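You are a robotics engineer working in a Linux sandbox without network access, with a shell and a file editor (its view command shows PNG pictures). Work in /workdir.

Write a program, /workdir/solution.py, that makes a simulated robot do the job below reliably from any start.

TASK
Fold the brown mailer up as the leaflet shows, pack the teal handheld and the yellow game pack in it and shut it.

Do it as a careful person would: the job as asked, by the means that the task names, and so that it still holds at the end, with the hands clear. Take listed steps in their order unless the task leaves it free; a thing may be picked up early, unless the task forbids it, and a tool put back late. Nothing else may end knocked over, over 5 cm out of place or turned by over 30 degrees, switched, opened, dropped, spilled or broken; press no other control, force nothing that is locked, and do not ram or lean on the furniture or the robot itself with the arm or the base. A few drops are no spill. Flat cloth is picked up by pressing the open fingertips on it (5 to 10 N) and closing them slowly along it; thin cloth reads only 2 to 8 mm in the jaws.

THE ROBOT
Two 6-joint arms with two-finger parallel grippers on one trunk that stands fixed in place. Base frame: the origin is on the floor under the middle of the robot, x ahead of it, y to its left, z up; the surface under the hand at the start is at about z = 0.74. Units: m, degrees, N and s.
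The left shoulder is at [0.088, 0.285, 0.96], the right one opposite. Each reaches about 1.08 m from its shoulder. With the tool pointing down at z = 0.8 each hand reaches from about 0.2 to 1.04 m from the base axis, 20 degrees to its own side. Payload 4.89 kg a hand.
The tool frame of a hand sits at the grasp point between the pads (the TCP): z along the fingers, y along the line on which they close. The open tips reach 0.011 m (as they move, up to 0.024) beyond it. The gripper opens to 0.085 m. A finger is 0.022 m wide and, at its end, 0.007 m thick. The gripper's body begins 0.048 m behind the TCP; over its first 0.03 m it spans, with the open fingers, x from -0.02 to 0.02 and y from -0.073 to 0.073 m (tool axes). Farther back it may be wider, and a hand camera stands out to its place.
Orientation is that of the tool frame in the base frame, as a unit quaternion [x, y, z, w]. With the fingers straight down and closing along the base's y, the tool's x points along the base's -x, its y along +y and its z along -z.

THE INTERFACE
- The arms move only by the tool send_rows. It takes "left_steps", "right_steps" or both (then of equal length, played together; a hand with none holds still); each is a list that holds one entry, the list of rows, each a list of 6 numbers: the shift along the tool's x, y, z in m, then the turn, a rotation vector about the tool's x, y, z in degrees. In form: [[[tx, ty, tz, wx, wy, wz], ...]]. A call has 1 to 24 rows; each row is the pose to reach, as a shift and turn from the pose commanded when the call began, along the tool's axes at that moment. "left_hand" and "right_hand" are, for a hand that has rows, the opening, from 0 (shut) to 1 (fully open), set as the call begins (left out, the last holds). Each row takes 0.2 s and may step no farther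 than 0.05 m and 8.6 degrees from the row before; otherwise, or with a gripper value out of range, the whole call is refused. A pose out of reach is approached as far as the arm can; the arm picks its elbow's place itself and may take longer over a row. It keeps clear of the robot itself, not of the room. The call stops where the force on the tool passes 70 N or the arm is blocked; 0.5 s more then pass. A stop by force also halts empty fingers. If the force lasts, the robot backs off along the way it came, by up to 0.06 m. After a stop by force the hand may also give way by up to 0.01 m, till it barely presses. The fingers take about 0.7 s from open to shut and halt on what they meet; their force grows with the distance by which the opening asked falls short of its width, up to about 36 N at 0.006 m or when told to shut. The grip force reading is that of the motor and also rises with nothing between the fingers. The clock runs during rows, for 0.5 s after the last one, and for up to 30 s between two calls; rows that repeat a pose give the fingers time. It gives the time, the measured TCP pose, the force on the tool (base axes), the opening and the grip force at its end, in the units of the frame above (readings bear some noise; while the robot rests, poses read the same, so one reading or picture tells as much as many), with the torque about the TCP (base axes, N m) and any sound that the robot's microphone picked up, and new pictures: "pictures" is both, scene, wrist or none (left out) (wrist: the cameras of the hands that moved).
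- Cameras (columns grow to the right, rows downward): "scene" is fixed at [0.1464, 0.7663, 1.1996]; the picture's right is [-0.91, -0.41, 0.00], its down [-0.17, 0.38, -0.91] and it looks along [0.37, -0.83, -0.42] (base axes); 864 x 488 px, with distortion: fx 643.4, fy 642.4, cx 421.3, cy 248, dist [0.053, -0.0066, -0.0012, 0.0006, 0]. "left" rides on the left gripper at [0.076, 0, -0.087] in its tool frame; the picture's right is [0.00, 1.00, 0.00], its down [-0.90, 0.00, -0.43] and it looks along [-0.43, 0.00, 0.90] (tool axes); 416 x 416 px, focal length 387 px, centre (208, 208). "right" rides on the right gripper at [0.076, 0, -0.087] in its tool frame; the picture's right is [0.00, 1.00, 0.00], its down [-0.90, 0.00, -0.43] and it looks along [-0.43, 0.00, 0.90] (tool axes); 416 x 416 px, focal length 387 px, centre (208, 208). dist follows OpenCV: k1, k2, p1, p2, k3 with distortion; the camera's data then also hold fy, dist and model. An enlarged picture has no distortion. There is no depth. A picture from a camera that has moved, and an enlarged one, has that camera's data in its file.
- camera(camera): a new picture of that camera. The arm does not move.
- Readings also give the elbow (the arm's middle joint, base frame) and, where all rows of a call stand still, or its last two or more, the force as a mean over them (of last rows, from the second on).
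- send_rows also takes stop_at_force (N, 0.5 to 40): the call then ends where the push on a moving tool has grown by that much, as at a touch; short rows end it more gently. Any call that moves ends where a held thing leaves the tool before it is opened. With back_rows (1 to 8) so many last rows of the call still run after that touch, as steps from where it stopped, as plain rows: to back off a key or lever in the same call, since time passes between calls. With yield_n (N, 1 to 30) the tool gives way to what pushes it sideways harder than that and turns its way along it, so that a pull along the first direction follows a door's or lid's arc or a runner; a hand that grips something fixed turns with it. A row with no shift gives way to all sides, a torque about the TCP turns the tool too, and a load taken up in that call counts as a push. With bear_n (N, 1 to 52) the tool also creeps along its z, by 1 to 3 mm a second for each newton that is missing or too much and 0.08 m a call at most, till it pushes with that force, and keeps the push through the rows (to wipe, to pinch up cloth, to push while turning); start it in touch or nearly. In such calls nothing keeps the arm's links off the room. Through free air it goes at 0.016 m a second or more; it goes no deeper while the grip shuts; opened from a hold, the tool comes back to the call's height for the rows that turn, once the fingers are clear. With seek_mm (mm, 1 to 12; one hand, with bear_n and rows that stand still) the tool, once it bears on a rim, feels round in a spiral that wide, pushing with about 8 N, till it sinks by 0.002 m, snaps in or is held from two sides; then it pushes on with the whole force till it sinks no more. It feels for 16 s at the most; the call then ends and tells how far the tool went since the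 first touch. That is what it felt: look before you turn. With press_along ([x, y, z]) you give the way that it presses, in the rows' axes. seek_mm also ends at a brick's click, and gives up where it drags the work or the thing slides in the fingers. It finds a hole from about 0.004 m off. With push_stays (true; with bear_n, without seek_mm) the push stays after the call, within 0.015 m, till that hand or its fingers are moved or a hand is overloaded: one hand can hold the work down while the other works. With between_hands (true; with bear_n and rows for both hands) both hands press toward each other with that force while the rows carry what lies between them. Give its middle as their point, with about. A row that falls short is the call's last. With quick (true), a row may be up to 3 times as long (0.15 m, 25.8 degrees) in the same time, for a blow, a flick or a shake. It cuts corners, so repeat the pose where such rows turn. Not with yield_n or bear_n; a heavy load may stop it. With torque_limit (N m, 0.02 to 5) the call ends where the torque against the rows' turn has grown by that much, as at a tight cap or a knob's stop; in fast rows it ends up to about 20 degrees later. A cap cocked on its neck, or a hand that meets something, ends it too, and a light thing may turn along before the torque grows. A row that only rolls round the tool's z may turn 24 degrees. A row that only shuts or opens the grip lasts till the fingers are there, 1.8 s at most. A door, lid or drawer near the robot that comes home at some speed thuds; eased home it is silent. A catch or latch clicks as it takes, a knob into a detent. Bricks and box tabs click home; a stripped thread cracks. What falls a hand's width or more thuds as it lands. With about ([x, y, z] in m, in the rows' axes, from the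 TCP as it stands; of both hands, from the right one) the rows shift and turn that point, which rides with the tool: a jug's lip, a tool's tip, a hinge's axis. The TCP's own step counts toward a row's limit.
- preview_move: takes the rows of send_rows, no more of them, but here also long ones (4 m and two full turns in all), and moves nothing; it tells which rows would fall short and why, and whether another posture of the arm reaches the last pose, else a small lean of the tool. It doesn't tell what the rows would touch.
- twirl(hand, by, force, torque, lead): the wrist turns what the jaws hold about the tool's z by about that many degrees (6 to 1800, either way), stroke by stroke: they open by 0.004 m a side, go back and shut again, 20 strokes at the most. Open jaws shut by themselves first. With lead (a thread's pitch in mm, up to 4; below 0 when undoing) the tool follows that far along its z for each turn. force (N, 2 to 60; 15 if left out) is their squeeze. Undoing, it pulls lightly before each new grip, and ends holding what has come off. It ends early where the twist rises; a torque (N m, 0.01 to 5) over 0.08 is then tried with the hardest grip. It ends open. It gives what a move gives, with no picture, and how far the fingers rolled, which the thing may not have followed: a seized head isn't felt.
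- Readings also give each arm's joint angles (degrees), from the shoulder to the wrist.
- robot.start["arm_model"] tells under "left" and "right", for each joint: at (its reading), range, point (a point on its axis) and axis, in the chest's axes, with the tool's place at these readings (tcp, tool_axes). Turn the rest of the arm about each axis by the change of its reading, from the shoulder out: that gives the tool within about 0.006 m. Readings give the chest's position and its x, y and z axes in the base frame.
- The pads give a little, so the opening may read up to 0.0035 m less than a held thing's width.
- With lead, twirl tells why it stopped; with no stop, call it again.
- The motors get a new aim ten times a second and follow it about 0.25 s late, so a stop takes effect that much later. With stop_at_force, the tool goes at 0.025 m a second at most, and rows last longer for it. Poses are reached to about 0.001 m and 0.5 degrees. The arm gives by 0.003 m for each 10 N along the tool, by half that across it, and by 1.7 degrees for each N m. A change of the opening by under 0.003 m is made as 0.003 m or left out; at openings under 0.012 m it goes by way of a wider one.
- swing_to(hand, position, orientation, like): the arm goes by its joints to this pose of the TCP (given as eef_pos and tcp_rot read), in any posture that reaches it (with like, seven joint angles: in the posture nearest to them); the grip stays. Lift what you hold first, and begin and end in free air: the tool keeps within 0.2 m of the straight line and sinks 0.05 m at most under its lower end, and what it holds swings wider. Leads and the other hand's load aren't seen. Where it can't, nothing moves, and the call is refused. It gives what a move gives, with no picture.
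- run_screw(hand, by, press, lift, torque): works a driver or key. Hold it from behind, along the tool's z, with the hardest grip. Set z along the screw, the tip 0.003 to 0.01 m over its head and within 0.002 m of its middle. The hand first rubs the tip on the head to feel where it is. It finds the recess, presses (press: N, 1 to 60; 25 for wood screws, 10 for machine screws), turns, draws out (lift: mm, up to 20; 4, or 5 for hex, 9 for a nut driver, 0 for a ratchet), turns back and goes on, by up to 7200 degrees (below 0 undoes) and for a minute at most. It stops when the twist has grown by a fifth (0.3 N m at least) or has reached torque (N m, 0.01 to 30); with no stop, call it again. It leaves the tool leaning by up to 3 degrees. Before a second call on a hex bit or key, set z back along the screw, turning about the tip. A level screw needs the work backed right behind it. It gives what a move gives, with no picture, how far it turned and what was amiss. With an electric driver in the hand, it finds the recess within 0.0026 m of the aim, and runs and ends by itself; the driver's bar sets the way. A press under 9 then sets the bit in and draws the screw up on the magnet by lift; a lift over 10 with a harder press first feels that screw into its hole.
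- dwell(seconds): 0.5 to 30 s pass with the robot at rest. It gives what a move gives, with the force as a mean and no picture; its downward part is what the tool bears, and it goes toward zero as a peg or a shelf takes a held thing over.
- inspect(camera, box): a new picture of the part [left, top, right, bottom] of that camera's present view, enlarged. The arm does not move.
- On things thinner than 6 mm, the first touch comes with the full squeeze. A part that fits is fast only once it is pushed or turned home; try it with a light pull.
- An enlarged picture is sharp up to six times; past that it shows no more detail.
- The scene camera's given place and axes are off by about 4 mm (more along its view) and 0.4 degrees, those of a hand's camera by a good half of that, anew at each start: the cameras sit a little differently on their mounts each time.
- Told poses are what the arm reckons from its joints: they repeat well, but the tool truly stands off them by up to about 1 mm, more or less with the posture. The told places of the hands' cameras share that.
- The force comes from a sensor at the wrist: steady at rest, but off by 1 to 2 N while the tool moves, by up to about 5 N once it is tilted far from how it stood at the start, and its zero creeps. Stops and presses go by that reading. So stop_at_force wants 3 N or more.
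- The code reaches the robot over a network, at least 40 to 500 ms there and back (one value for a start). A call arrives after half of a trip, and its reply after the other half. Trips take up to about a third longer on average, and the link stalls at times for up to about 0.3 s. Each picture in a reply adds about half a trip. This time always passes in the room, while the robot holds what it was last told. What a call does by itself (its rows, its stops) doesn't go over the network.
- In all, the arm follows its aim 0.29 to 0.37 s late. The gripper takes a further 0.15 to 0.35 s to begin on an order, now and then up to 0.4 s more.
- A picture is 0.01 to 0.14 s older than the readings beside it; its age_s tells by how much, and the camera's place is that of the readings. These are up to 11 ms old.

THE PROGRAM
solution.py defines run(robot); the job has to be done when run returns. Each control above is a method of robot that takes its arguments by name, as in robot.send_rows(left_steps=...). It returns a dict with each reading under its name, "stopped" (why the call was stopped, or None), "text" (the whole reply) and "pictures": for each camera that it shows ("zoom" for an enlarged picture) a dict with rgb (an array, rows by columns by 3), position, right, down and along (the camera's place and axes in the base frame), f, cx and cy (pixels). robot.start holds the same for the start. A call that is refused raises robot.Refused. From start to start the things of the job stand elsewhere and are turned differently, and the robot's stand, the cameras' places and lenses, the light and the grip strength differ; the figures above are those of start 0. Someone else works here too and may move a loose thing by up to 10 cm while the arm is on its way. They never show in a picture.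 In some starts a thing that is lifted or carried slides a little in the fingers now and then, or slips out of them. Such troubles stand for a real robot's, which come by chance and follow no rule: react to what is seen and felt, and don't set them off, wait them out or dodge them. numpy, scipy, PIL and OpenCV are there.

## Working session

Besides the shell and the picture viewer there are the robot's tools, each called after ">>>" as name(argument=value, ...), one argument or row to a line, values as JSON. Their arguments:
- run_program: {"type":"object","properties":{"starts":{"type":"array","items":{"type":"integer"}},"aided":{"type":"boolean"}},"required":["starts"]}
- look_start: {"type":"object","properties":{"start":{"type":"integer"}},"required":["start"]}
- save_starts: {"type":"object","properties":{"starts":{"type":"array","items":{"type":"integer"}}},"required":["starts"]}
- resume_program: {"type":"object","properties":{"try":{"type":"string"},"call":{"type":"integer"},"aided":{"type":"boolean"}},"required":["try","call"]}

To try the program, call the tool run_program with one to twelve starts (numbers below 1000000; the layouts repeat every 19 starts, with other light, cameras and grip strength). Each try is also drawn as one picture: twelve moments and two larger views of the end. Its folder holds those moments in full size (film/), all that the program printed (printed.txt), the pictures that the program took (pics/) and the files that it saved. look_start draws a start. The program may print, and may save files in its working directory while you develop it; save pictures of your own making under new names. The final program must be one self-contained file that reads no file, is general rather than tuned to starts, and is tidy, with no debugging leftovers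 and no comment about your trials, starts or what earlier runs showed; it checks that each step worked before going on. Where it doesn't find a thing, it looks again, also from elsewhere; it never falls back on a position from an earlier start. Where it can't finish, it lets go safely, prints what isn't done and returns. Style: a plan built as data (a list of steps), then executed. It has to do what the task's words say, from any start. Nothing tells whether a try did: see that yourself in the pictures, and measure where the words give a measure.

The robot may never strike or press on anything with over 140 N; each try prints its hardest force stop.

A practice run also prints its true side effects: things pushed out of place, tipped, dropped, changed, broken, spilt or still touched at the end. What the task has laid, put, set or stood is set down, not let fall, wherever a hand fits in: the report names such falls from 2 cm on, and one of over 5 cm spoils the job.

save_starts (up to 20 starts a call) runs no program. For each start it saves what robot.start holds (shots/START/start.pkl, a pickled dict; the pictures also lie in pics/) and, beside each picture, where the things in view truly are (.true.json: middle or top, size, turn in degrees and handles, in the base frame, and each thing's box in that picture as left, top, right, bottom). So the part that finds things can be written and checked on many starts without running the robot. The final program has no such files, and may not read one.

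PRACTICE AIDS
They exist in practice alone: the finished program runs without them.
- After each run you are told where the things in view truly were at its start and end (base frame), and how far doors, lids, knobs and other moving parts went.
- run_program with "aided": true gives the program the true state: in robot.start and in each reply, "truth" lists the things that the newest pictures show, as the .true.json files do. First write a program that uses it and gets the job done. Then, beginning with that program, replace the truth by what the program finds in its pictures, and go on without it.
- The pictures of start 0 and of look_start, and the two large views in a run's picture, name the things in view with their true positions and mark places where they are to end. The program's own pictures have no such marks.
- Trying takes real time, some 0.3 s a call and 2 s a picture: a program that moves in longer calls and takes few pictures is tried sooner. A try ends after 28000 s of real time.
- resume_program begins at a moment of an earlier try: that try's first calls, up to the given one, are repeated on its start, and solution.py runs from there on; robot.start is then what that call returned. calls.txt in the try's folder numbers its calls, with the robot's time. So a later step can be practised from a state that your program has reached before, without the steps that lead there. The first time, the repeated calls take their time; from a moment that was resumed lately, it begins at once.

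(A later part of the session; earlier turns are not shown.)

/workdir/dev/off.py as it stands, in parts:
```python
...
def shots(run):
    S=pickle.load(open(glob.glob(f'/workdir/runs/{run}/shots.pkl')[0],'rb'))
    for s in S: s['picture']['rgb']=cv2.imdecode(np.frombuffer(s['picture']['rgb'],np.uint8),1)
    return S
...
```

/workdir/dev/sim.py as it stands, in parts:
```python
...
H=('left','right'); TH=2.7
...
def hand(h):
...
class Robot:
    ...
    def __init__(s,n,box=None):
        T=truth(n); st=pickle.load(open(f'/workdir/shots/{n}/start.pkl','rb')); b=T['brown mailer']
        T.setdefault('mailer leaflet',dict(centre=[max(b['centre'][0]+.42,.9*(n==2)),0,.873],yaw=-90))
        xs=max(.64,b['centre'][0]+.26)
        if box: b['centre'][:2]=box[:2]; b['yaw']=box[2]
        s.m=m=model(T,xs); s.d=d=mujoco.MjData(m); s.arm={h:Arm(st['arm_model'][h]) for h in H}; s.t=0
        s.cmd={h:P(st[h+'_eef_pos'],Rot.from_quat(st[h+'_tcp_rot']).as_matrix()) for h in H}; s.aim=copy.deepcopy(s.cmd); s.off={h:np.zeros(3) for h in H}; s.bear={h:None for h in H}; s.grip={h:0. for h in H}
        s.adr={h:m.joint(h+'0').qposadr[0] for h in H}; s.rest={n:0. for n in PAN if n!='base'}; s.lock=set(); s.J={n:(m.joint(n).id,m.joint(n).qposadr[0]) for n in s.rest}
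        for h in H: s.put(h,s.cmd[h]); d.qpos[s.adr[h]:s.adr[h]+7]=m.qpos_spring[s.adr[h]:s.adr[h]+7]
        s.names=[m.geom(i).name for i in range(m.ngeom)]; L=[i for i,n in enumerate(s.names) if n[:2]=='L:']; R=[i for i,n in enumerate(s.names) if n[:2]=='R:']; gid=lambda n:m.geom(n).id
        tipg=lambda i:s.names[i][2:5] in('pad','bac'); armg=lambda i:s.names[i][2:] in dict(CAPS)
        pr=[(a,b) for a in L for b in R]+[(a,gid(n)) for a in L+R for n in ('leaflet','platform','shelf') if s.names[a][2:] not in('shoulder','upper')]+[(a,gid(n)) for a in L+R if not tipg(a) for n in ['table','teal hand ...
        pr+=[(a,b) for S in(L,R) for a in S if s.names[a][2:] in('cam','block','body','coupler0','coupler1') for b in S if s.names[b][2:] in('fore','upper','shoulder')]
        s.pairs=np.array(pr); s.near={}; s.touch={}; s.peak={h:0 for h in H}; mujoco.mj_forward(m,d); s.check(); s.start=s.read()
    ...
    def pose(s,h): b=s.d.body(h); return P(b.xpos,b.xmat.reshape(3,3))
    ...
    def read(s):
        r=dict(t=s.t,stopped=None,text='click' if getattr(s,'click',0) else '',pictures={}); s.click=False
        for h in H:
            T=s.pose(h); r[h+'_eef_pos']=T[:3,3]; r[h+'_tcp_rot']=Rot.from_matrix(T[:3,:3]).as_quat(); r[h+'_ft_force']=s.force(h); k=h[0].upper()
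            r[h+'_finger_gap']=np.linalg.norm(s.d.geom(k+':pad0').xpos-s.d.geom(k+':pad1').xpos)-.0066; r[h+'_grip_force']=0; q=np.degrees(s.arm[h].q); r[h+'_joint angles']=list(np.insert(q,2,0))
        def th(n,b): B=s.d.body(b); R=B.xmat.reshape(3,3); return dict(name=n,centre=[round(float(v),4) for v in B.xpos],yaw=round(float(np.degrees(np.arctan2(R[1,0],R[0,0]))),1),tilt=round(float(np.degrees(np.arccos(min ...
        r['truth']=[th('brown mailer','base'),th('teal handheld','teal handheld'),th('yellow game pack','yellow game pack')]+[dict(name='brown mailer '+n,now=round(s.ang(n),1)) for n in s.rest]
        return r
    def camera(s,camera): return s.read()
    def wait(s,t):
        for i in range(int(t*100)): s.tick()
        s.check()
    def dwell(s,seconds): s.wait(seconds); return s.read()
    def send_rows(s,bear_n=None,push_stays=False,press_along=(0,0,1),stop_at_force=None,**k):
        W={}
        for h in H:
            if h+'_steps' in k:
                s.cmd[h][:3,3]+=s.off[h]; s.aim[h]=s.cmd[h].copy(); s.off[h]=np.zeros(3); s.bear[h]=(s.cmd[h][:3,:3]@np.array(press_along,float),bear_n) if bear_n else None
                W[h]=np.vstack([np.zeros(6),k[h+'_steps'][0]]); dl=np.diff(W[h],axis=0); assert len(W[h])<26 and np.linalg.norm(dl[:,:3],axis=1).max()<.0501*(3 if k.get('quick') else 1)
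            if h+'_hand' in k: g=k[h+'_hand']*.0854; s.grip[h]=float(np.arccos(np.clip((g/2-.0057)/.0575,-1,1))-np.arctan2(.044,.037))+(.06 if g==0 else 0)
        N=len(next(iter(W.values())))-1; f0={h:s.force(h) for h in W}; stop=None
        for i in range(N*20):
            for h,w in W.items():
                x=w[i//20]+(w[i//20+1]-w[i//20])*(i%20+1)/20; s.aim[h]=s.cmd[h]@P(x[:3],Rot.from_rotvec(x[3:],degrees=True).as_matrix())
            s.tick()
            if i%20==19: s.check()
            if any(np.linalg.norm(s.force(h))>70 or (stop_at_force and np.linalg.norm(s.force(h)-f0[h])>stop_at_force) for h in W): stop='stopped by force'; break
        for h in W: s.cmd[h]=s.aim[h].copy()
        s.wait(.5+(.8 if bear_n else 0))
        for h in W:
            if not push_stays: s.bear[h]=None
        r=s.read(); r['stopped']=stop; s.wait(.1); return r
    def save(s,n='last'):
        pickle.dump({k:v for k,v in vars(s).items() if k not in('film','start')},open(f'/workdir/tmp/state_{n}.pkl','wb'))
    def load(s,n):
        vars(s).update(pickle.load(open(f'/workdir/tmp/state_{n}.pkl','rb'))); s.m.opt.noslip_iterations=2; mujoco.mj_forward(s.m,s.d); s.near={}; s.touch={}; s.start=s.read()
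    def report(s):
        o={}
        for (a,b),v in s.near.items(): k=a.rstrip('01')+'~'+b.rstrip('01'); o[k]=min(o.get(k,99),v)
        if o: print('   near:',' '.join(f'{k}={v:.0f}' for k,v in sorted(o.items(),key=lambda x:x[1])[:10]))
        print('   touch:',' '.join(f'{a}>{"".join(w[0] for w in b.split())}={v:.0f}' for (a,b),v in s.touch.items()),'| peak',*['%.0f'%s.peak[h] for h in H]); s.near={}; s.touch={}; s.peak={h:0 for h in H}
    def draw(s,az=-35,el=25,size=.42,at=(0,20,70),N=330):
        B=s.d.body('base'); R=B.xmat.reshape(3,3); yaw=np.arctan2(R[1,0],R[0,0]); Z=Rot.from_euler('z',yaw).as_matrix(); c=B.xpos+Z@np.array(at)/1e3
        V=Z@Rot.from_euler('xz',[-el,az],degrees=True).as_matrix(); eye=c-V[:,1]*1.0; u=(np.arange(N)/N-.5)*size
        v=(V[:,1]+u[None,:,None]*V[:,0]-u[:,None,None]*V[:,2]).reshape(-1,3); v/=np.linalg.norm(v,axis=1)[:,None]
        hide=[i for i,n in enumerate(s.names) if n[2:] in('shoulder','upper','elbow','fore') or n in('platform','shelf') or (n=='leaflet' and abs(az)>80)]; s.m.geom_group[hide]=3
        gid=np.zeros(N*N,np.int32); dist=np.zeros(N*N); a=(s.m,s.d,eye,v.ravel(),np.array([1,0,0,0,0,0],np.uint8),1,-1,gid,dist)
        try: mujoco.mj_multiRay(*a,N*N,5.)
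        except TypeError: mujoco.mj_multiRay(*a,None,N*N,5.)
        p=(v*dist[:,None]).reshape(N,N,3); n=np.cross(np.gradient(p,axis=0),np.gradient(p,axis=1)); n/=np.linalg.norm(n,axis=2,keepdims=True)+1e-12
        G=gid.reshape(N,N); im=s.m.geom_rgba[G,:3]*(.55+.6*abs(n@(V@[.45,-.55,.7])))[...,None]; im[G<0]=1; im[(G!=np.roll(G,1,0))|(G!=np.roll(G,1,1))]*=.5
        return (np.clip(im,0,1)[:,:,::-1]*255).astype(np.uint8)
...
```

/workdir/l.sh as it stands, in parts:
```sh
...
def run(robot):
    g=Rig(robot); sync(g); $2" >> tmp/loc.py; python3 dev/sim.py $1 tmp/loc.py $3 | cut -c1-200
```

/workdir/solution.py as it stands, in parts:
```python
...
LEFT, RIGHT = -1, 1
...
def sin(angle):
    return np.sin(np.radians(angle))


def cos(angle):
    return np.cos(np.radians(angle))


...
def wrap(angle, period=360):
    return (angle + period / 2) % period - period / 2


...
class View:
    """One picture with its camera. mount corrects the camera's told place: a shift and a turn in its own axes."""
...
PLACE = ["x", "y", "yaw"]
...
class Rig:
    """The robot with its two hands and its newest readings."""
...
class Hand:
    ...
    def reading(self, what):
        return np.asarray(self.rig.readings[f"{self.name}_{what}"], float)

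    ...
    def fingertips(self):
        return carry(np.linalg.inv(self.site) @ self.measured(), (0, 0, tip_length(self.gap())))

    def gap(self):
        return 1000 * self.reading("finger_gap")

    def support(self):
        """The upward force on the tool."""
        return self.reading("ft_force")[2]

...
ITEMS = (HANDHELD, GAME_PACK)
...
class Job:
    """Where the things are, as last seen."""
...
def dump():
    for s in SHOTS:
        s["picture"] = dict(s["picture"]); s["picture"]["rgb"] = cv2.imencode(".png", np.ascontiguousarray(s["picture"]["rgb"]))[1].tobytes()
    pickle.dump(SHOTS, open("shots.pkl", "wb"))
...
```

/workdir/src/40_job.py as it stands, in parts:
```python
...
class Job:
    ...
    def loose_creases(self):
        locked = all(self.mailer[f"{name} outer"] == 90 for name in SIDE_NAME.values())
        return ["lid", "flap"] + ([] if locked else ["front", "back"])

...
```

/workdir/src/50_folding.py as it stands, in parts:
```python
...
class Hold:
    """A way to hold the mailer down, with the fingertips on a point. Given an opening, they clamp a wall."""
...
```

```bash
cd /workdir && python3 - <<'E'
s=open('dev/sim.py').read()
s=s.replace("T.setdefault('mailer leaflet',dict(centre=[max(b['centre'][0]+.42,.9*(n==2)),0,.873],yaw=-90))",
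"e={0:(880,14,-83),2:(917,-31,-102),7:(846,-86,-86),10:(943,35,-85),11:(870,-101,-100),13:(792,46,-84)}.get(n,(0,0,0)); T.setdefault('mailer leaflet',dict(centre=[e[0]/1e3,e[1]/1e3,.873],yaw=e[2])); s.scene={k:v for k,v in st['pictures']['scene'].items() if k not in('dist','rgb')}")
s=s.replace("text='click' if","text='heard: click, click' if")
s=s.replace("    def camera(s,camera): return s.read()\n",'''    def camera(s,camera):
        r=s.read()
        if camera=='scene': c=dict(s.scene); W,Hh=864,488
        else:
            T=s.pose(camera); R=T[:3,:3]; a=np.radians(25.4); W=Hh=416
            c=dict(position=T[:3,3]+R@[.076,0,-.087],right=R[:,1],down=R@[-np.cos(a),0,-np.sin(a)],along=R@[-np.sin(a),0,np.cos(a)],f=387.,cx=208.,cy=208.)
        x,y=np.meshgrid((np.arange(W)+.5-c['cx'])/c['f'],(np.arange(Hh)+.5-c['cy'])/c['f']); v=(c['along']+x[...,None]*c['right']+y[...,None]*c['down']).reshape(-1,3); v/=np.linalg.norm(v,axis=1)[:,None]
        s.m.geom_group[:]=0; s.m.geom_group[[i for i,n in enumerate(s.names) if n in('shelf',camera[0].upper()+':cam',camera[0].upper()+':stalk') or n[2:] in('shoulder','upper','elbow')]]=3
        gid=np.zeros(len(v),np.int32); dist=np.zeros(len(v)); a=(s.m,s.d,np.array(c['position'],float),v.ravel(),np.array([1,0,0,0,0,0],np.uint8),1,-1,gid,dist)
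        try: mujoco.mj_multiRay(*a,len(v),5.)
        except TypeError: mujoco.mj_multiRay(*a,None,len(v),5.)
        col=s.m.geom_rgba[:,:3].copy(); col[[i for i,n in enumerate(s.names) if 'pad' in n]]=.1; im=col[gid]*.9; im[gid<0]=.5
        z=c['position'][2]+v[:,2]*dist; im[(gid==s.names.index('leaflet'))&(z<.746)]=.2
        c['rgb']=(im.reshape(Hh,W,3)*255).astype(np.uint8); r['pictures']={camera:c}; return r
''')
s=s.replace("s.m.geom_group[hide]=3","s.m.geom_group[:]=0; s.m.geom_group[hide]=3")
s=s.replace("N=len(next(iter(W.values())))-1; f0=","N=len(next(iter(W.values())))-1; K=max(20,int(max(np.linalg.norm(np.diff(w[:,:3],axis=0),axis=1).max() for w in W.values())/.025*100)) if stop_at_force else 20; f0=")
s=s.replace("for i in range(N*20):","for i in range(N*K):").replace("x=w[i//20]+(w[i//20+1]-w[i//20])*(i%20+1)/20","x=w[i//K]+(w[i//K+1]-w[i//K])*(i%K+1)/K")
s=s.replace("        for h in W: s.cmd[h]=s.aim[h].copy()\n        s.wait(.5+(.8 if bear_n else 0))\n","        for h in W: s.cmd[h]=s.aim[h].copy()\n        s.wait(.5+(.8 if bear_n else 0))\n        if stop:\n            for h in W: s.cmd[h]=s.pose(h); s.aim[h]=s.cmd[h].copy(); s.off[h]=np.zeros(3)\n")
open('dev/sim.py','w').write(s)
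E
cat > dev/debug.py <<'E'


# ================= DEBUG =================
import pickle, time, os
np.set_printoptions(precision=1, suppress=True, linewidth=200)
TRUTH, SEEN, SHOTS, LOG, CALLS = {}, {}, [], [], [0]
def note_truth(reply):
    t = reply.get("truth")
    if t:
        if isinstance(t, dict): t = t.get("things", t)
        SEEN.clear()
        for x in t: TRUTH[x["name"]] = SEEN[x["name"]] = x
def log(*a): LOG.append(" ".join(map(str, a)))
_call = Rig.call
def call(self, control, **k):
    r = _call(self, control, **k); note_truth(r); CALLS[0] += 1
    notes = [l[:170] for l in r["text"].split("\n") if l.startswith("heard") or "out of reach" in l] + ([r["stopped"][:150]] if r["stopped"] else [])
    if control != "camera":
        h = "left" if "left_steps" in k else "right"; H = self.hands[LEFT if h == "left" else RIGHT]
        log("  #%d" % CALLS[0], "%.0fs" % r["t"], h[0], len(k.get(h + "_steps", [[]])[0]), "tip", H.fingertips(), "F", H.site[:3, :3].T @ H.reading("ft_force"), "g%.1f" % H.gap(), "other %.0f" % self.hands[-H.side].support(), *notes)
    return r
Rig.call = call
_init = View.__init__
def init(self, picture, mount, occluders):
    _init(self, picture, mount, occluders); self.number = len(SHOTS)
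    SHOTS.append(dict(picture=picture, call=CALLS[0], mount=mount.copy(), occluders=occluders, truth={k: {a: b for a, b in v.items() if a in ("centre", "yaw", "now", "tilt")} for k, v in TRUTH.items()}))
View.__init__ = init
LONG = {"front": "front wall", "back": "back wall", "lid": "lid", "flap": "tuck flap"}
for _n in ("left", "right"):
    LONG.update({f"{_n} {a}": f"{_n} {b}" for a, b in (("front ear", "front ear"), ("back ear", "back ear"), ("wing", "lid wing"), ("outer", "outer wall"), ("ridge", "wall top"), ("inner", "inner wall"))})
def err(st, name, per=360):
    t = TRUTH.get(name)
    return "?" if not t or not st else "(%.1f %.1f %.1f)" % (st["x"] - t["centre"][0] * 1e3, st["y"] - t["centre"][1] * 1e3, wrap(st["yaw"] - t["yaw"], per))
def folds(job, names):
    return " ".join("%s=%.0f/%s" % ("".join(w[0] for w in n.split()) if " " in n else n, job.mailer[n], "%.0f" % TRUTH["brown mailer " + LONG[n]]["now"] if "brown mailer " + LONG[n] in TRUTH else "?") for n in names)
_look = Job.look
def look(self, hand, outcome=None):
    before = dict(self.mailer); n = len(SHOTS); r = _look(self, hand, outcome)
    SHOTS[-1].update(before=before, outcome=outcome, state=dict(self.mailer), free=self.loose_creases())
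    log("  look %d" % (len(SHOTS) - 1), hand.name[0], "x%d" % (len(SHOTS) - n), "moved %.1f" % r, "err", err(self.mailer, "brown mailer"), folds(self, dict.fromkeys(self.loose_creases() + list(outcome or {})))); return r
Job.look = look
_attempt = attempt
def attempt(job, step):
    log("==", step.what); c = CALLS[0]; ok = "FAILED"
    try: _attempt(job, step); ok = ""
    finally:
        extra = " ".join("%s%s" % (i.name[0], err(job.items.get(i), i.colour + " " + i.name, 180)) for i in ITEMS) if not step.outcome else ""
        print("#%d %.0fs" % (CALLS[0], job.rig.readings["t"]), step.what[:28], ok, "@%.0f,%.0f,%.0f" % tuple(job.mailer[k] for k in PLACE), err(job.mailer, "brown mailer"), folds(job, [k for k in step.outcome if k in step.least or "ear" not in k]), extra) if LOCAL or ok or VERBOSE else None
        log("==>", ok, "@%.0f,%.0f,%.0f" % tuple(job.mailer[k] for k in PLACE), extra)
        if LOCAL: job.rig.robot.report()
        STATES[step.what] = dict(call=CALLS[0], mailer=dict(job.mailer), items={i.name: dict(s) for i, s in job.items.items()}, obstacles=job.obstacles, mounts={s: h.mount.copy() for s, h in job.hands.items()}, held=job.held and (job.held[0].side, vars(job.held[1])), sites={s: h.site for s, h in job.hands.items()}, aims={s: h.aim for s, h in job.hands.items()})
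        if LOCAL and not ok and os.environ.get("SAVE"): job.rig.robot.saved = STATES[step.what]; job.rig.robot.save("s%d" % [s.what for s in _plan()].index(step.what))
STATES = {}; VERBOSE = True; FIRST, LAST, RESUME = 0, 99, None
_plan = make_plan
make_plan = lambda: _plan()[FIRST:LAST]
_job = Job.__init__
def job_init(self, robot):
    _job(self, robot)
    if RESUME:
        self.mailer, self.obstacles = RESUME["mailer"], np.array(RESUME["obstacles"]).reshape(-1, 2); self.items = {i: RESUME["items"][i.name] for i in ITEMS}
        for s, h in self.hands.items(): h.mount[:] = RESUME["mounts"][s]; h.site = np.array(RESUME["sites"][s]); h.aim = np.array(RESUME["aims"][s])
        self.held = RESUME["held"] and (self.hands[RESUME["held"][0]], Hold(**RESUME["held"][1]))
Job.__init__ = job_init
_run = run
def run(robot):
    global LOCAL, RESUME, FIRST
    LOCAL = "pairs" in vars(robot); note_truth(robot.start)
    if LOCAL and "saved" in vars(robot): RESUME = robot.saved; FIRST = int(os.environ["FROM"]) + 1
    try: _run(robot)
    finally:
        for s in SHOTS:
            s["picture"] = dict(s["picture"]); s["picture"]["rgb"] = cv2.imencode(".png", np.ascontiguousarray(s["picture"]["rgb"]))[1].tobytes()
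        d = os.environ.get("OUT", ".")
        pickle.dump(SHOTS, open(d + "/shots.pkl", "wb")); pickle.dump(STATES, open(d + "/states.pkl", "wb")); open(d + "/log.txt", "w").write("\n".join(LOG) + "\n")
E
cat > loc.sh <<'E'
#!/bin/bash
# loc.sh START|sN ["extra python"] : local stand-in run of the debug build
cd /workdir; export OUT=tmp/L$1; mkdir -p $OUT; export FROM=${1#s}; export OMP_NUM_THREADS=1 OPENBLAS_NUM_THREADS=1
(cat src/*.py dev/debug.py; echo "$2") > $OUT/prog.py; python3 dev/sim.py $1 $OUT/prog.py $3 2>&1 | cut -c1-230
E
cat > dbg.sh <<'E'
#!/bin/bash
# dbg.sh ["extra python"] [run dir, step number to resume after]: debug build as solution.py
cd /workdir; (cat src/*.py dev/debug.py; echo "$1") > solution.py
if [ -n "$2" ]; then python3 - "$2" "$3" <<'P' >> solution.py
import sys,pickle,numpy as np
ns={}; exec(''.join(open(f).read() for f in sorted(__import__('glob').glob('/workdir/src/*.py'))),ns)
k=int(sys.argv[2]); S=pickle.load(open(f'/workdir/runs/{sys.argv[1]}/states.pkl','rb'))[ns['make_plan']()[k].what]
def plain(x): return {a:plain(b) for a,b in x.items()} if isinstance(x,dict) else tuple(plain(b) for b in x) if isinstance(x,(tuple,list,np.ndarray)) else x.item() if isinstance(x,np.generic) else x
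print('RESUME =',plain(S)); print('FIRST =',k+1,'; CALLS[0] =',S['call']); print('resume at call',S['call'],file=sys.stderr)
P
fi; python3 -m py_compile solution.py
E
chmod +x loc.sh dbg.sh; time SAVE=1 ./loc.sh 4
```

```text
#13 16s find the blank and the thing  @490,90,264 (-0.0 -0.0 0.0)  h(0.0 0.1 0.1) g(0.1 -0.9 -0.0)
   touch:  | peak 0 0
#26 44s lift the lid's edge  @490,90,264 (-0.1 -0.0 -0.0) lid=14/14 
   touch: L:pad>b=20 R:pad>tf=9 | peak 43 15
#34 65s raise the back wall  @490,89,264 (-0.1 0.0 0.1) back=38/38 lid=16/16 
   touch: L:pad>b=19 R:back>tf=3 | peak 43 3
#48 91s bring the mailer square befo  @492,50,-90 (-0.1 -0.0 0.1) back=43/44 
   near: R:link~tuck flap=1
   touch: L:pad>b=18 R:pad>tf=29 | peak 42 6
#61 114s lift the front wall  @494,50,-90 (-0.0 -0.1 0.0) front=21/20 
   touch: L:pad>b=18 L:back>b=10 R:pad>fw=17 | peak 44 35
#75 144s fold the back wall up  @492,49,-90 (0.2 -0.0 -0.0) back=88/88 lid=-26/-26 
   near: L:block~lid=-0 R:driver~lid=-0 R:driver~tuck flap=-0 R:coupler~lid=0 R:coupler~tuck flap=0 L:block~left lid wing=2
   touch: L:pad>b=22 R:driver>l=2 R:back>bw=4 R:pad>bw=24 L:block>l=4 | peak 42 31
#88 170s fold the front wall up  @494,48,-90 (-0.9 -0.2 0.3) front=73/88 
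   near: L:link~front wall=-0 L:block~lid=1 R:link~front wall=4 L:link~R:back=15 L:back~R:pad=16 L:back~R:back=18 L:link~R:pad=19 L:coupler~R:back=19 L:palm~R:coupler=22 L:coupler~R:pad=22
   touch: L:pad>b=29 R:back>fw=23 R:pad>fw=30 L:link>fw=13 | peak 47 55
#101 195s fold the right back ear in  @493,49,-90 (-0.5 -0.1 0.1) rbe=87/92 
   near: L:block~lid=4
   touch: L:pad>b=42 R:pad>rbe=3 R:back>rbe=3 | peak 42 4
#107 211s fold the right front ear in  @493,49,-90 (-0.5 -0.2 0.1) rfe=87/92 
   near: R:link~right front ear=4
   touch: L:pad>b=47 R:pad>rfe=3 R:back>rfe=3 | peak 41 3
#123 236s lift the right side's edge  @493,49,-90 (-0.5 -0.3 0.3) ri=28/22 
   touch: L:pad>b=45 R:pad>riw=10 | peak 42 15
#143 282s roll the right side wall in   @494,49,-89 (-0.6 -0.3 0.1) ro=90/90 rr=90/90 ri=90/90 front=83/88 back=87/88 
   near: R:palm~right wall top=-1 R:palm~right inner wall=1 R:palm~right outer wall=1 R:link~right inner wall=2 R:link~right outer wall=2 R:link~right wall top=3 R:palm~right front ear=4 L:block~R:driver=25 L:block~R:coupler=26
   touch: L:pad>b=53 R:back>riw=4 R:pad>riw=37 R:pad>row=43 R:palm>rwt=57 | peak 46 60
#158 310s fold the left back ear in  @495,49,-90 (-0.6 0.3 -0.2) lbe=87/90 
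   touch: L:pad>b=1 R:pad>b=51 L:back>lbe=2 L:pad>lbe=5 | peak 39 45
#164 326s fold the left front ear in  @494,49,-90 (-0.6 0.3 -0.3) lfe=87/91 
   touch: R:pad>b=61 L:pad>lfe=3 L:back>lfe=3 | peak 3 45
#180 350s lift the left side's edge  @494,49,-90 (-0.5 0.4 -0.3) li=28/21 
   near: R:coupler~front wall=-12
   touch: R:pad>b=60 L:pad>liw=10 | peak 15 45
#200 397s roll the left side wall in a  @496,49,-91 (-0.6 0.4 -0.2) lo=90/90 lr=90/90 li=90/90 front=96/88 back=88/88 
   near: L:palm~left wall top=-1 L:palm~left outer wall=1 L:palm~left inner wall=1 L:link~left inner wall=2 L:link~left outer wall=2 L:link~left wall top=3 L:palm~left front ear=3 L:driver~R:block=25 L:coupler~R:block=26
   touch: R:pad>b=63 L:back>liw=14 L:pad>liw=39 L:pad>low=36 L:palm>lwt=57 | peak 61 50
#216 426s fold the lid's left wing in  @495,50,-91 (-0.8 0.5 -0.3) lw=80/91 
   near: L:coupler~left lid wing=-0 R:link~right inner wall=2 R:link~right outer wall=2 R:link~right wall top=3
   touch: R:pad>b=59 R:pad>row=38 R:pad>riw=36 L:coupler>llw=2 L:back>llw=4 L:pad>llw=11 | peak 13 50
#233 457s fold the lid's right wing in  @494,49,-90 (-0.8 -0.6 0.1) rw=96/88 
   near: L:block~left lid wing=-0 R:coupler~right lid wing=-0 L:link~left inner wall=2 R:link~right inner wall=2 L:link~left outer wall=2 R:link~front wall=3 R:link~right wall top=3 L:link~left wall top=3
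   touch: R:pad>riw=1 R:pad>b=4 L:pad>low=38 L:pad>liw=41 L:pad>b=64 R:coupler>rlw=2 R:back>rlw=6 L:block>llw=1 R:pad>rlw=7 | peak 50 43
#243 476s fold the lid's flap  @494,49,-90 (-0.8 -0.5 0.0) flap=66/66 lid=-33/-35 
   near: L:link~left inner wall=2 R:link~tuck flap=2 L:link~left outer wall=2 L:link~left wall top=3 L:link~front wall=4
   touch: L:pad>b=60 L:pad>low=38 L:pad>liw=40 R:pad>tf=31 | peak 50 11
#263 508s pack the handheld  @494,50,-90 (-1.2 0.4 -0.3)  h(-0.0 0.1 0.1) g(0.1 -0.9 -0.0)
   near: R:coupler~front wall=-0 R:coupler~back wall=-0 R:coupler~lid=0 L:link~left inner wall=3
   touch: L:pad>liw=0 L:pad>b=1 L:pad>lwt=11 R:pad>th=10 R:coupler>fw=2 R:coupler>bw=2 | peak 46 8
#270 518s slide the handheld to the ba  @494,50,-90 (-1.4 0.7 -0.4)  h(0.2 0.0 -0.0) g(0.1 -0.9 -0.0)
   near: R:link~front wall=0 L:back~R:driver=29 L:back~R:coupler=30
   touch: L:pad>lwt=14 R:pad>th=4 | peak 33 9
#292 554s pack the game pack  @495,50,-90 (-0.8 -1.1 0.3)  h(-0.5 2.6 0.1) g(-0.3 0.1 -0.1)
   touch: R:pad>rwt=17 L:pad>ygp=10 | peak 32 34
#322 600s shut the lid  @497,49,-90 (0.0 -0.1 0.1) lid=90/95 flap=90/83 
   touch: L:pad>lwt=15 R:pad>l=8 R:pad>tf=9 | peak 35 31
The mailer is folded, packed and shut.
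   touch:  | peak 0 0
t=601
real	1m49.224s
user	1m48.780s
sys	0m0.340s
```

```bash
cd /workdir
./dbg.sh
```

```text
(no output)
```

>>> run_program(
  starts=[4],
  aided=true,
)

```text
start 4: the program ran to its end; ended at 481 s after 214 calls; force stops 2, the hardest at 77 N; side effects: none; picture: runs/046_start4/film.png
truly, at the start (base frame, m): brown mailer middle [0.49, 0.09, 0.741], turned -96.0 degrees; teal handheld middle [0.609, -0.185, 0.749], turned 32.0 degrees; brown mailer inside top [0.494, 0.09, 0.743], turned -96.0 degrees; yellow game pack middle [0.657, 0.272, 0.748], turned -140.0 degrees; yellow cloth middle [0.69, -0.363, 0.756], its own corners [[0.665, -0.295, 0.741], [0.614, -0.378, 0.741], [0.744, -0.483, 0.741], [0.784, -0.305, 0.741]], 34% lying open; brown mailer right lid wing middle [0.649, -0.034, 0.741], turned to 0.0 degrees (shut 90.0, open 0.0); brown mailer right back ear middle [0.561, -0.036, 0.741], turned to 0.0 degrees (shut 90.0, open 0.0); brown mailer right inner wall middle [0.469, -0.1, 0.741], turned to 0.0 degrees (shut 90.0, open 0.0); mailer leaflet middle [0.927, -0.043, 0.873], turned -97.0 degrees; brown mailer right wall top middle [0.473, -0.068, 0.741], turned to 0.0 degrees (shut 90.0, open 0.0); brown mailer left inner wall middle [0.51, 0.279, 0.741], turned to 0.0 degrees (shut 90.0, open 0.0); brown mailer right outer wall middle [0.476, -0.035, 0.741], turned to -0.0 degrees (shut 90.0, open 0.0); brown mailer left wall top middle [0.507, 0.247, 0.741], turned to 0.0 degrees (shut 90.0, open 0.0); brown mailer left back ear middle [0.586, 0.198, 0.741], turned to 0.0 degrees (shut 90.0, open 0.0); brown mailer left lid wing middle [0.671, 0.177, 0.741], turned to 0.0 degrees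 (shut 90.0, open 0.0); brown mailer left outer wall middle [0.503, 0.215, 0.741], turned to -0.0 degrees (shut 90.0, open 0.0)
truly, at the end (base frame, m): brown mailer middle [0.504, 0.047, 0.741], turned -91.0 degrees; teal handheld middle [0.609, -0.185, 0.749], turned 32.0 degrees; brown mailer inside top [0.508, 0.047, 0.743], turned -91.0 degrees; yellow game pack middle [0.657, 0.272, 0.748], turned -140.0 degrees; brown mailer right inner wall middle [0.502, -0.056, 0.801], turned to 64.0 degrees (shut 90.0, open 0.0); brown mailer right wall top middle [0.502, -0.085, 0.791], turned to 50.7 degrees (shut 90.0, open 0.0); brown mailer right lid wing middle [0.594, -0.061, 0.85], turned to -0.0 degrees (shut 90.0, open 0.0); brown mailer left front ear middle [0.441, 0.164, 0.769], turned to -19.8 degrees (shut 90.0, open 0.0); brown mailer left lid wing middle [0.599, 0.151, 0.85], turned to -0.0 degrees (shut 90.0, open 0.0); brown mailer right front ear middle [0.47, -0.046, 0.771], turned to 86.8 degrees (shut 90.0, open 0.0); brown mailer tuck flap middle [0.628, 0.044, 0.923], turned to 8.6 degrees (shut 90.0, open 0.0); brown mailer right outer wall middle [0.502, -0.067, 0.765], turned to 51.7 degrees (shut 90.0, open 0.0); brown mailer front wall middle [0.447, 0.048, 0.771], turned to 87.8 degrees (shut 90.0, open 0.0); brown mailer lid middle [0.596, 0.045, 0.849], turned to -14.8 degrees (shut 90.0, open 0.0); brown mailer right back ear middle [0.54, -0.048, 0.774], turned to 85.7 degrees (shut 90.0, open 0.0); brown mailer left outer wall middle [0.507, 0.173, 0.742], turned to 0.3 degrees (shut 90.0, open 0.0)
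truly, parts that move: brown mailer right lid wing turns from 90 (shut) to 0 (open) degrees: 0 at the start, 0 to 0 on the way, -0 at the end; brown mailer right back ear turns from 90 (shut) to 0 (open) degrees: 0 at the start, -14.1 to 146.8 on the way, 85.7 at the end; brown mailer right inner wall turns from 90 (shut) to 0 (open) degrees: 0 at the start, 0 to 113.5 on the way, 64 at the end; brown mailer right wall top turns from 90 (shut) to 0 (open) degrees: 0 at the start, -0.3 to 86.5 on the way, 50.7 at the end; brown mailer left inner wall turns from 90 (shut) to 0 (open) degrees: 0 at the start, 0 to 0 on the way, -0 at the end; brown mailer right outer wall turns from 90 (shut) to 0 (open) degrees: -0 at the start, -0.1 to 91.2 on the way, 51.7 at the end; brown mailer left wall top turns from 90 (shut) to 0 (open) degrees: 0 at the start, -0.1 to 0 on the way, -0.1 at the end; brown mailer left back ear turns from 90 (shut) to 0 (open) degrees: 0 at the start, -14.1 to 0 on the way, -0.4 at the end
#13 18s find the blank and the thing  @491,90,264 (0.6 0.3 -0.1)  h(0.4 0.4 1.9) g(1.0 0.4 0.2)
#27 49s lift the lid's edge  @491,90,264 (0.8 0.4 -0.2) lid=10/10 
#35 72s raise the back wall  @491,90,264 (1.3 0.3 -0.2) back=36/35 lid=13/14 
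#49 104s bring the mailer square befo  @499,51,-90 (0.8 0.4 0.5) back=47/46 
#62 129s lift the front wall  @500,51,-90 (1.4 0.3 -0.2) front=24/25 
#76 161s fold the back wall up  @500,51,-90 (0.6 0.1 -0.1) back=77/79 lid=-13/-15 
#89 188s fold the front wall up  @501,51,-90 (0.9 0.1 -0.2) front=86/88 
#102 215s fold the right back ear in  @501,51,-90 (1.4 1.1 -0.3) rbe=87/85 
#108 233s fold the right front ear in  @501,51,-90 (0.1 1.0 -0.2) rfe=87/87 
#123 257s lift the right side's edge  @501,51,-90 (0.4 0.9 -0.1) ri=25/26 
#145 330s roll the right side wall in  FAILED @503,49,-90 (0.7 0.7 -0.2) ro=52/52 rr=53/46 ri=60/69 front=73/84 back=78/79 
Trying to roll the right side wall in and lock it: the crease 'right outer' rests at only 52 degrees
#161 358s roll the right side wall in  FAILED @503,49,-90 (-0.2 0.8 -0.2) ro=52/75 rr=53/43 ri=60/72 front=74/85 back=78/90 
Trying to roll the right side wall in and lock it: stopped in row 3 (right hand): the force on the tool passed its limit at 77 N (the readings are from after the stop); the commanded pose is now the measured one
#193 444s roll the right side wall in  FAILED @505,48,-91 (0.8 0.6 0.1) ro=51/51 rr=51/45 ri=66/72 front=79/88 back=80/80 
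Trying to roll the right side wall in and lock it: the crease 'right outer' rests at only 51 degrees
#208 470s roll the right side wall in  FAILED @505,48,-91 (1.0 0.6 0.1) ro=51/68 rr=51/67 ri=66/47 front=78/88 back=80/87 
Trying to roll the right side wall in and lock it: stopped in row 2 (right hand): the force on the tool passed its limit at 75 N (the readings are from after the stop); the commanded pose is now the measured one
Not done: roll the right side wall in and lock it; fold the left back ear in; fold the left front ear in; lift the left side's edge; roll the left side wall in and lock it; fold the lid's left wing in; fold the lid's right wing in; fold the lid's flap; pack the handheld; slide the handheld to the back wall; pack the game pack; shut the lid
```

```bash
cd /workdir && sed -n '/== roll the right/,$p' runs/046_start4/log.txt | cut -c1-200 | head -75; grep -E "#(1[0-9][0-9]|2[0-9][0-9]) " runs/046_start4/log.txt | wc -l; sed -n '/side p1/,$p' runs/041_start4/printed.txt | cut -c1-170
```

```text
== roll the right side wall in and lock it
  #124 260s r 9 tip [237.5   1.   90.7] F [ 0.3 -1.2  0. ] g0.0 other 40
  #125 261s r 4 tip [205.8   0.    6.2] F [ 1.  -1.6 -0.1] g0.0 other 39
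  #126 264s r 9 tip [160.7   0.3  70.6] F [ 1.8  0.3 -0.1] g0.0 other 39
  #127 265s r 6 tip [112.5   0.5  69.7] F [ 0.9 -1.   1.9] g36.0 other 39
  #128 269s r 11 tip [85.4  0.7 53.6] F [-4.4 -5.9 23.5] g43.5 other 38
  #129 271s r 4 tip [88.   0.7 35.7] F [0.6 0.4 2.5] g46.7 other 39 stopped in row 4 (right hand): the held thing left the tool; the commanded pose is now the measured one
  #130 272s r 3 tip [89.1  0.8 34.6] F [-0.4 -0.2  8.2] g46.4 other 38
  #131 274s r 3 tip [91.4  1.  26. ] F [-2.1  1.7  6.3] g49.6 other 39
  #132 275s r 2 tip [91.4  1.1 24.8] F [-0.5  0.5  5.1] g49.9 other 39 stopped in row 2 (right hand): the held thing left the tool; the commanded pose is now the measured one
  #133 276s r 2 tip [92.   1.  22.9] F [0.3 0.3 8.6] g51.6 other 39
  #134 279s r 7 tip [89.9 27.3 37.1] F [-3.4  2.8 20. ] g64.4 other 38
  #135 282s r 7 tip [90.5 27.3 34.5] F [-7.6  7.9 37.9] g71.9 other 38
  #136 285s r 13 tip [89.7 26.7 32.1] F [-7.5  8.9 50.9] g71.9 other 38
  #137 293s r 13 tip [90.5 25.3 26.5] F [-8.9  4.3 51. ] g67.3 other 38
  #138 301s r 13 tip [89.3 25.5 23.8] F [-13.7   2.9  44.9] g65.3 other 38
  #139 309s r 13 tip [89.1 25.3 21.1] F [-13.6   0.4  51.9] g60.0 other 40
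  #140 317s r 13 tip [89.3 25.5 20.7] F [-12.   -0.7  50.6] g58.9 other 40
  #141 325s r 13 tip [89.7 25.1 21.2] F [-12.4  -0.4  53.5] g60.3 other 40
  #142 326s r 1 tip [90.3 24.5 27.4] F [-11.3  -6.9   2.5] g60.3 other 41
  #143 328s r 2 tip [92.8 29.2 93.6] F [-1.8 -3.9  3. ] g29.6 other 38
  #144 330s r 9 tip [ 397.3  -65.8 1018.5] F [-1.4  0.7  0.2] g85.3 other 38
  look 28 r x1 moved 2.8 err (0.7 0.7 -0.2) lid=-15/-15 flap=15/9 front=73/84 back=78/79 ro=52/52 rr=53/46 ri=60/69
==> FAILED @503,49,-90 
  #146 332s r 2 tip [ 400.3  -67.4 1036.5] F [-1.6  0.8 -0.3] g85.3 other 38
  #147 333s l 1 tip [27.   1.8  6.1] F [-4.   2.9  9.6] g0.0 other 0
  #148 335s l 5 tip [ 87.3 -18.  124.4] F [-0.  -0.1  0. ] g0.0 other -0
  #149 337s l 6 tip [ 399.6  165.  1018.4] F [-0.2 -0.6 -0.1] g85.3 other 1
== roll the right side wall in and lock it
  #150 338s l 5 tip [ 87.  -18.3 142.6] F [ 0.3 -0.3  0.4] g0.0 other 0
  look 29 r x1 moved 0.7 err (1.3 0.7 -0.3) lid=-15/-15 flap=9/9 front=74/84 back=78/79
  #152 341s l 8 tip [27.7  0.2  9.4] F [-0.7 -0.7  0.7] g0.0 other 1
  #153 343s l 6 tip [27.6  0.1  5.7] F [ 1.2 -8.6 38.9] g0.0 other 0
  look 30 r x1 moved 0.6 err (0.8 0.8 -0.2) lid=-14/-15 flap=9/9 front=74/84 back=78/79
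  #155 346s r 9 tip [238.5  -0.1  90.6] F [ 0.7 -1.7  0. ] g0.0 other 39
  #156 347s r 4 tip [205.4   0.8   5.5] F [ 1.  -1.1 -0.1] g0.0 other 38
  #157 350s r 9 tip [159.5   0.5  70.9] F [ 0.5 -1.5 -0.3] g0.0 other 38
  #158 352s r 6 tip [111.8   0.7  68.8] F [ 0.4 -1.7  0.3] g36.0 other 38
  #159 355s r 11 tip [85.7  1.2 59.6] F [-0.2 -6.5 38.5] g43.2 other 40
  #160 356s r 4 tip [79.7  1.9 56.1] F [-13.7  -9.9  56.6] g39.1 other 39
  #161 358s r 3 tip [78.8  2.3 57.4] F [-2.1 -5.5  9.3] g33.1 other 6 stopped in row 3 (right hand): the force on the tool passed its limit at 77 N (the readings are from after the stop); the commande
==> FAILED @503,49,-90 
  #162 360s r 3 tip [79.2  2.3 61.6] F [ 1.4 -2.6  5.2] g54.5 other 6
  #163 362s r 4 tip [ 85.    2.4 126.8] F [ 0.1 -0.8 -0.6] g53.1 other 6
  #164 364s r 8 tip [ 398.9  -66.9 1032. ] F [-2.   0.8  0. ] g85.3 other 6
  #165 365s l 1 tip [27.4  2.1 16.2] F [-0.1 -0.2 -0.4] g0.0 other -0
  #166 367s l 5 tip [ 87.4 -16.4 137.7] F [-0.8 -0.4  0.1] g0.0 other 0
  #167 369s l 6 tip [ 399.3  166.3 1031.1] F [-0.1 -0.8 -0.8] g85.3 other -0
== roll the right side wall in and lock it
  #168 370s l 6 tip [ 87.3 -18.1 142.7] F [ 0.6 -0.3  0.2] g0.0 other 0
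  look 31 r x1 moved 1.5 err (1.0 0.2 -0.3) lid=-15/-15 flap=10/9 front=78/85 back=80/81
  #170 373s l 8 tip [28.6 -0.1  8.7] F [-0.2 -0.7  0.3] g0.0 other 0
  #171 375s l 6 tip [28.7 -0.1  5.7] F [ 1.5 -9.  41.1] g0.0 other 0
  look 32 r x1 moved 0.8 err (0.6 0.3 -0.1) lid=-15/-15 flap=9/9 front=73/85 back=80/81
  #173 378s r 9 tip [237.6  -0.6  90.8] F [ 0.  -1.8  0.4] g0.0 other 42
  #174 379s r 4 tip [205.2   0.3   6. ] F [ 1.  -1.2 -0.2] g0.0 other 41
  #175 382s r 9 tip [160.1  -0.5  71.3] F [ 0.3 -1.3  0. ] g0.0 other 41
  #176 384s r 6 tip [112.1  -0.2  69.3] F [ 0.7 -0.8  0.2] g36.0 other 41
  #177 387s r 11 tip [85.8  0.3 60. ] F [ 0.2 -9.3 38.3] g42.9 other 40
  #178 389s r 4 tip [80.5  1.5 56.1] F [-12.4  -9.2  54.9] g39.7 other 39
  #179 390s r 3 tip [90.9  1.3 41.8] F [-0.5 -0.6 14.7] g87.6 other 40
  #180 391s r 2 tip [90.2  1.5 40.9] F [-1.2 -1.6 19.2] g87.9 other 40
  #181 393s r 7 tip [88.3 18.7 48.9] F [-4.6 -5.9 30.5] g87.9 other 40
  #182 395s r 7 tip [89.3 20.9 46.7] F [-3.2  1.9 52.5] g87.9 other 40
  #183 399s r 13 tip [89.6 21.2 46.3] F [-3.1  1.4 52.7] g87.9 other 40
  #184 407s r 13 tip [89.8 21.2 46. ] F [-1.6  3.3 50.8] g87.9 other 40
  #185 415s r 13 tip [89.8 21.3 45.6] F [-2.1  3.2 50.8] g87.9 other 40
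  #186 423s r 13 tip [90.  21.3 45.2] F [-1.9  3.2 53.4] g87.9 other 40
  #187 431s r 13 tip [90.1 21.4 44.8] F [-2.2  3.1 53.1] g87.9 other 39
  #188 439s r 13 tip [90.  21.7 44.1] F [-2.2  3.2 50.8] g87.9 other 40
  #189 440s r 1 tip [92.1 18.3 51.7] F [-0.6 -8.1 10.6] g87.9 other 40
  #190 441s r 2 tip [ 92.1  26.1 112. ] F [-1.6 -3.2  3.6] g58.9 other 41 stopped in row 2 (right hand): the held thing left the tool; the commanded pose is now the measured one
  #191 442s r 1 tip [ 92.5  29.6 112.3] F [-1.4 -4.   3.6] g29.6 other 40
  #192 444s r 9 tip [ 399.9  -67.8 1036.7] F [-1.5 -0.1 -0.3] g85.3 other 41
  look 33 r x1 moved 3.0 err (0.8 0.6 0.1) lid=-14/-15 flap=4/9 front=79/88 back=80/80 ro=51/51 rr=51/45 ri=66/72
102
side p1 t=280 L [-5.4 -0.7  7.2] R [ 4.2 -7.  39.6] | bw=89 fw=89 lfe=91 liw=56 lwt=8 | [0.465, 0.018, 0.741] -95.0 0
free t=281 L [ 0.5 -0.1  0.2] R [ 4.1 -7.  39.8] | bw=89 fw=89 lfe=91 liw=26 | [0.465, 0.018, 0.741] -95.0 0
under t=283 L [-0.7 -0.3  0.8] R [ 3.9 -7.2 39.8] | bw=89 fw=89 lfe=91 liw=30 low=2 lwt=2 | [0.465, 0.018, 0.741] -95.0 0
half t=286 L [-1.6 -0.6  0.4] R [ 3.9 -6.7 40. ] | bw=89 fw=89 lfe=91 liw=43 low=35 lwt=8 | [0.465, 0.018, 0.741] -95.0 0
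up t=288 L [-0.8 -0.1  2.2] R [ 3.4 -6.6 39.5] | bw=89 fw=89 lfe=91 liw=79 low=68 lwt=12 | [0.466, 0.018, 0.741] -95.0 0
roll 81 t=289 L [-0.9 -0.7  2.7] R [ 3.7 -6.5 39.5] | bw=89 fw=89 lfe=91 liw=86 low=74 | [0.466, 0.018, 0.741] -95.0 0
roll 74 t=290 L [-0.9  0.9  2.2] R [ 3.6 -6.6 40.3] | bw=89 fw=89 lfe=91 liw=94 low=79 | [0.466, 0.018, 0.741] -95.0 0
roll 68 t=292 L [0.1 0.3 2. ] R [ 3.6 -6.3 39.8] | bw=89 fw=89 lfe=91 liw=107 low=84 | [0.466, 0.019, 0.741] -95.0 0
roll 65 t=293 L [ 0.6 -0.   3.6] R [ 3.5 -5.8 39.2] | bw=89 fw=89 lfe=89 liw=121 low=85 | [0.466, 0.019, 0.741] -95.0 0
in 28 t=294 L [2.4 0.5 3.2] R [ 3.2 -6.  39.6] | bw=89 fw=89 liw=141 low=90 | [0.466, 0.019, 0.741] -95.0 0
in 20 t=296 L [ 5.4 -0.8  5.2] R [ 3.4 -6.  39.4] | bw=89 fw=89 liw=132 low=91 lwt=32 | [0.466, 0.019, 0.741] -95.0 0
in 14 t=297 L [ 4.7 -0.1  5.7] R [ 3.  -5.5 39.3] | bw=89 fw=89 liw=127 low=90 lwt=43 | [0.466, 0.019, 0.741] -95.0 0
tilted t=300 L [ 0.8 -4.3  0.8] R [ 2.9 -4.9 40.1] | bw=89 fw=89 liw=127 low=90 | [0.467, 0.019, 0.741] -95.0 0
shut t=302 L [-5.2 -2.6 21.2] R [ 3.6 -4.2 39.5] | bw=89 fw=89 liw=120 low=90 | [0.467, 0.019, 0.741] -95.0 0
['heard: click, click']
bear t=306 L [-1.2  3.9 42.7] R [ 2.7 -2.9 38.6] | bw=89 fw=89 liw=86 low=90 lwt=94 | [0.467, 0.018, 0.741] -95.0 0
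[]
bear t=309 L [-1.2  0.3 51.5] R [ 2.3 -3.5 38.6] | bw=89 fw=89 liw=86 low=90 lwt=94 | [0.467, 0.018, 0.741] -95.0 0
side done t=312 L [ 0.9  1.1 -1. ] R [ 3.2 -4.4 40.1] | bw=89 fw=89 liw=87 low=90 lwt=92 | [0.467, 0.019, 0.741] -95.0 0
tray t=312 L [ 0.9  1.1 -1. ] R [ 3.2 -4.4 40.1] | bw=89 fw=89 liw=87 low=90 lwt=92 l=-17 rfe=90 riw=91 row=90 rwt=88 | [0.467, 0.019, 0.741] -95.0 0
```

View /workdir/runs/046_start4/film.png

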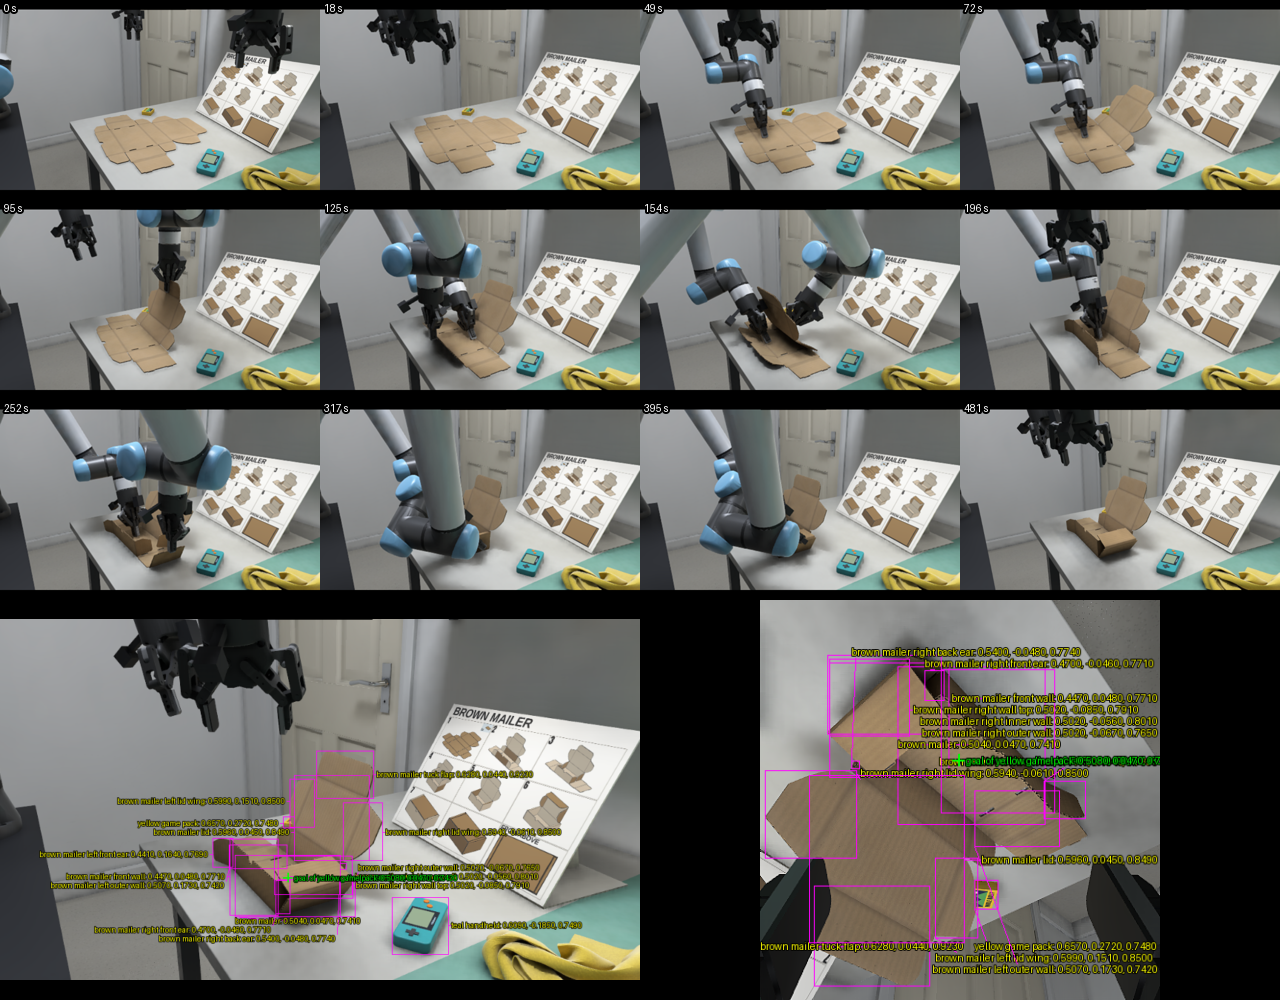

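```bash
cd /workdir && python3 - <<'E'
s=open('dev/debug.py').read()
s=s.replace('''    return r
Rig.call = call''','''    if PEEK and control in ("send_rows", "dwell"):
        note_truth(_call(self, "camera", camera="scene")); CALLS[0] += 1; m = TRUTH["brown mailer"]
        LOG[-1] += " | " + " ".join("%s=%.0f" % ("".join(w[0] for w in n.split()), SEEN["brown mailer " + LONG[n]]["now"]) for n in PEEK if "brown mailer " + LONG[n] in SEEN) + " %s %s" % (m["centre"], m["yaw"])
    return r
PEEK = []
Rig.call = call''')
s=s.replace('''"tip", H.fingertips(),''','''"tip", np.round(H.fingertips()) if abs(H.fingertips()[2]) > 300 else H.fingertips(),''')
open('dev/debug.py','w').write(s)
E
./dbg.sh '
TRIES=1; LAST=11; PEEK=["front","back","right front ear","right back ear","right outer","right ridge","right inner"]
_mv=Hand.move
def mv(self,*p,**k):
    if k.get("stride")==5 and len(p)==4:
        for q in p: _mv(self,q,**k)
        return
    if k.get("stride")==10: raise Trouble("end of test")
    return _mv(self,*p,**k)
Hand.move=mv' 046_start4 9; grep -n "^12[0-4] " runs/046_start4/calls.txt
```

```text
120:120 253.1 s send_rows
121:121 254.4 s send_rows
122:122 256.7 s send_rows
123:123 256.7 s camera
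124:124 259.5 s send_rows
resume at call 123
```

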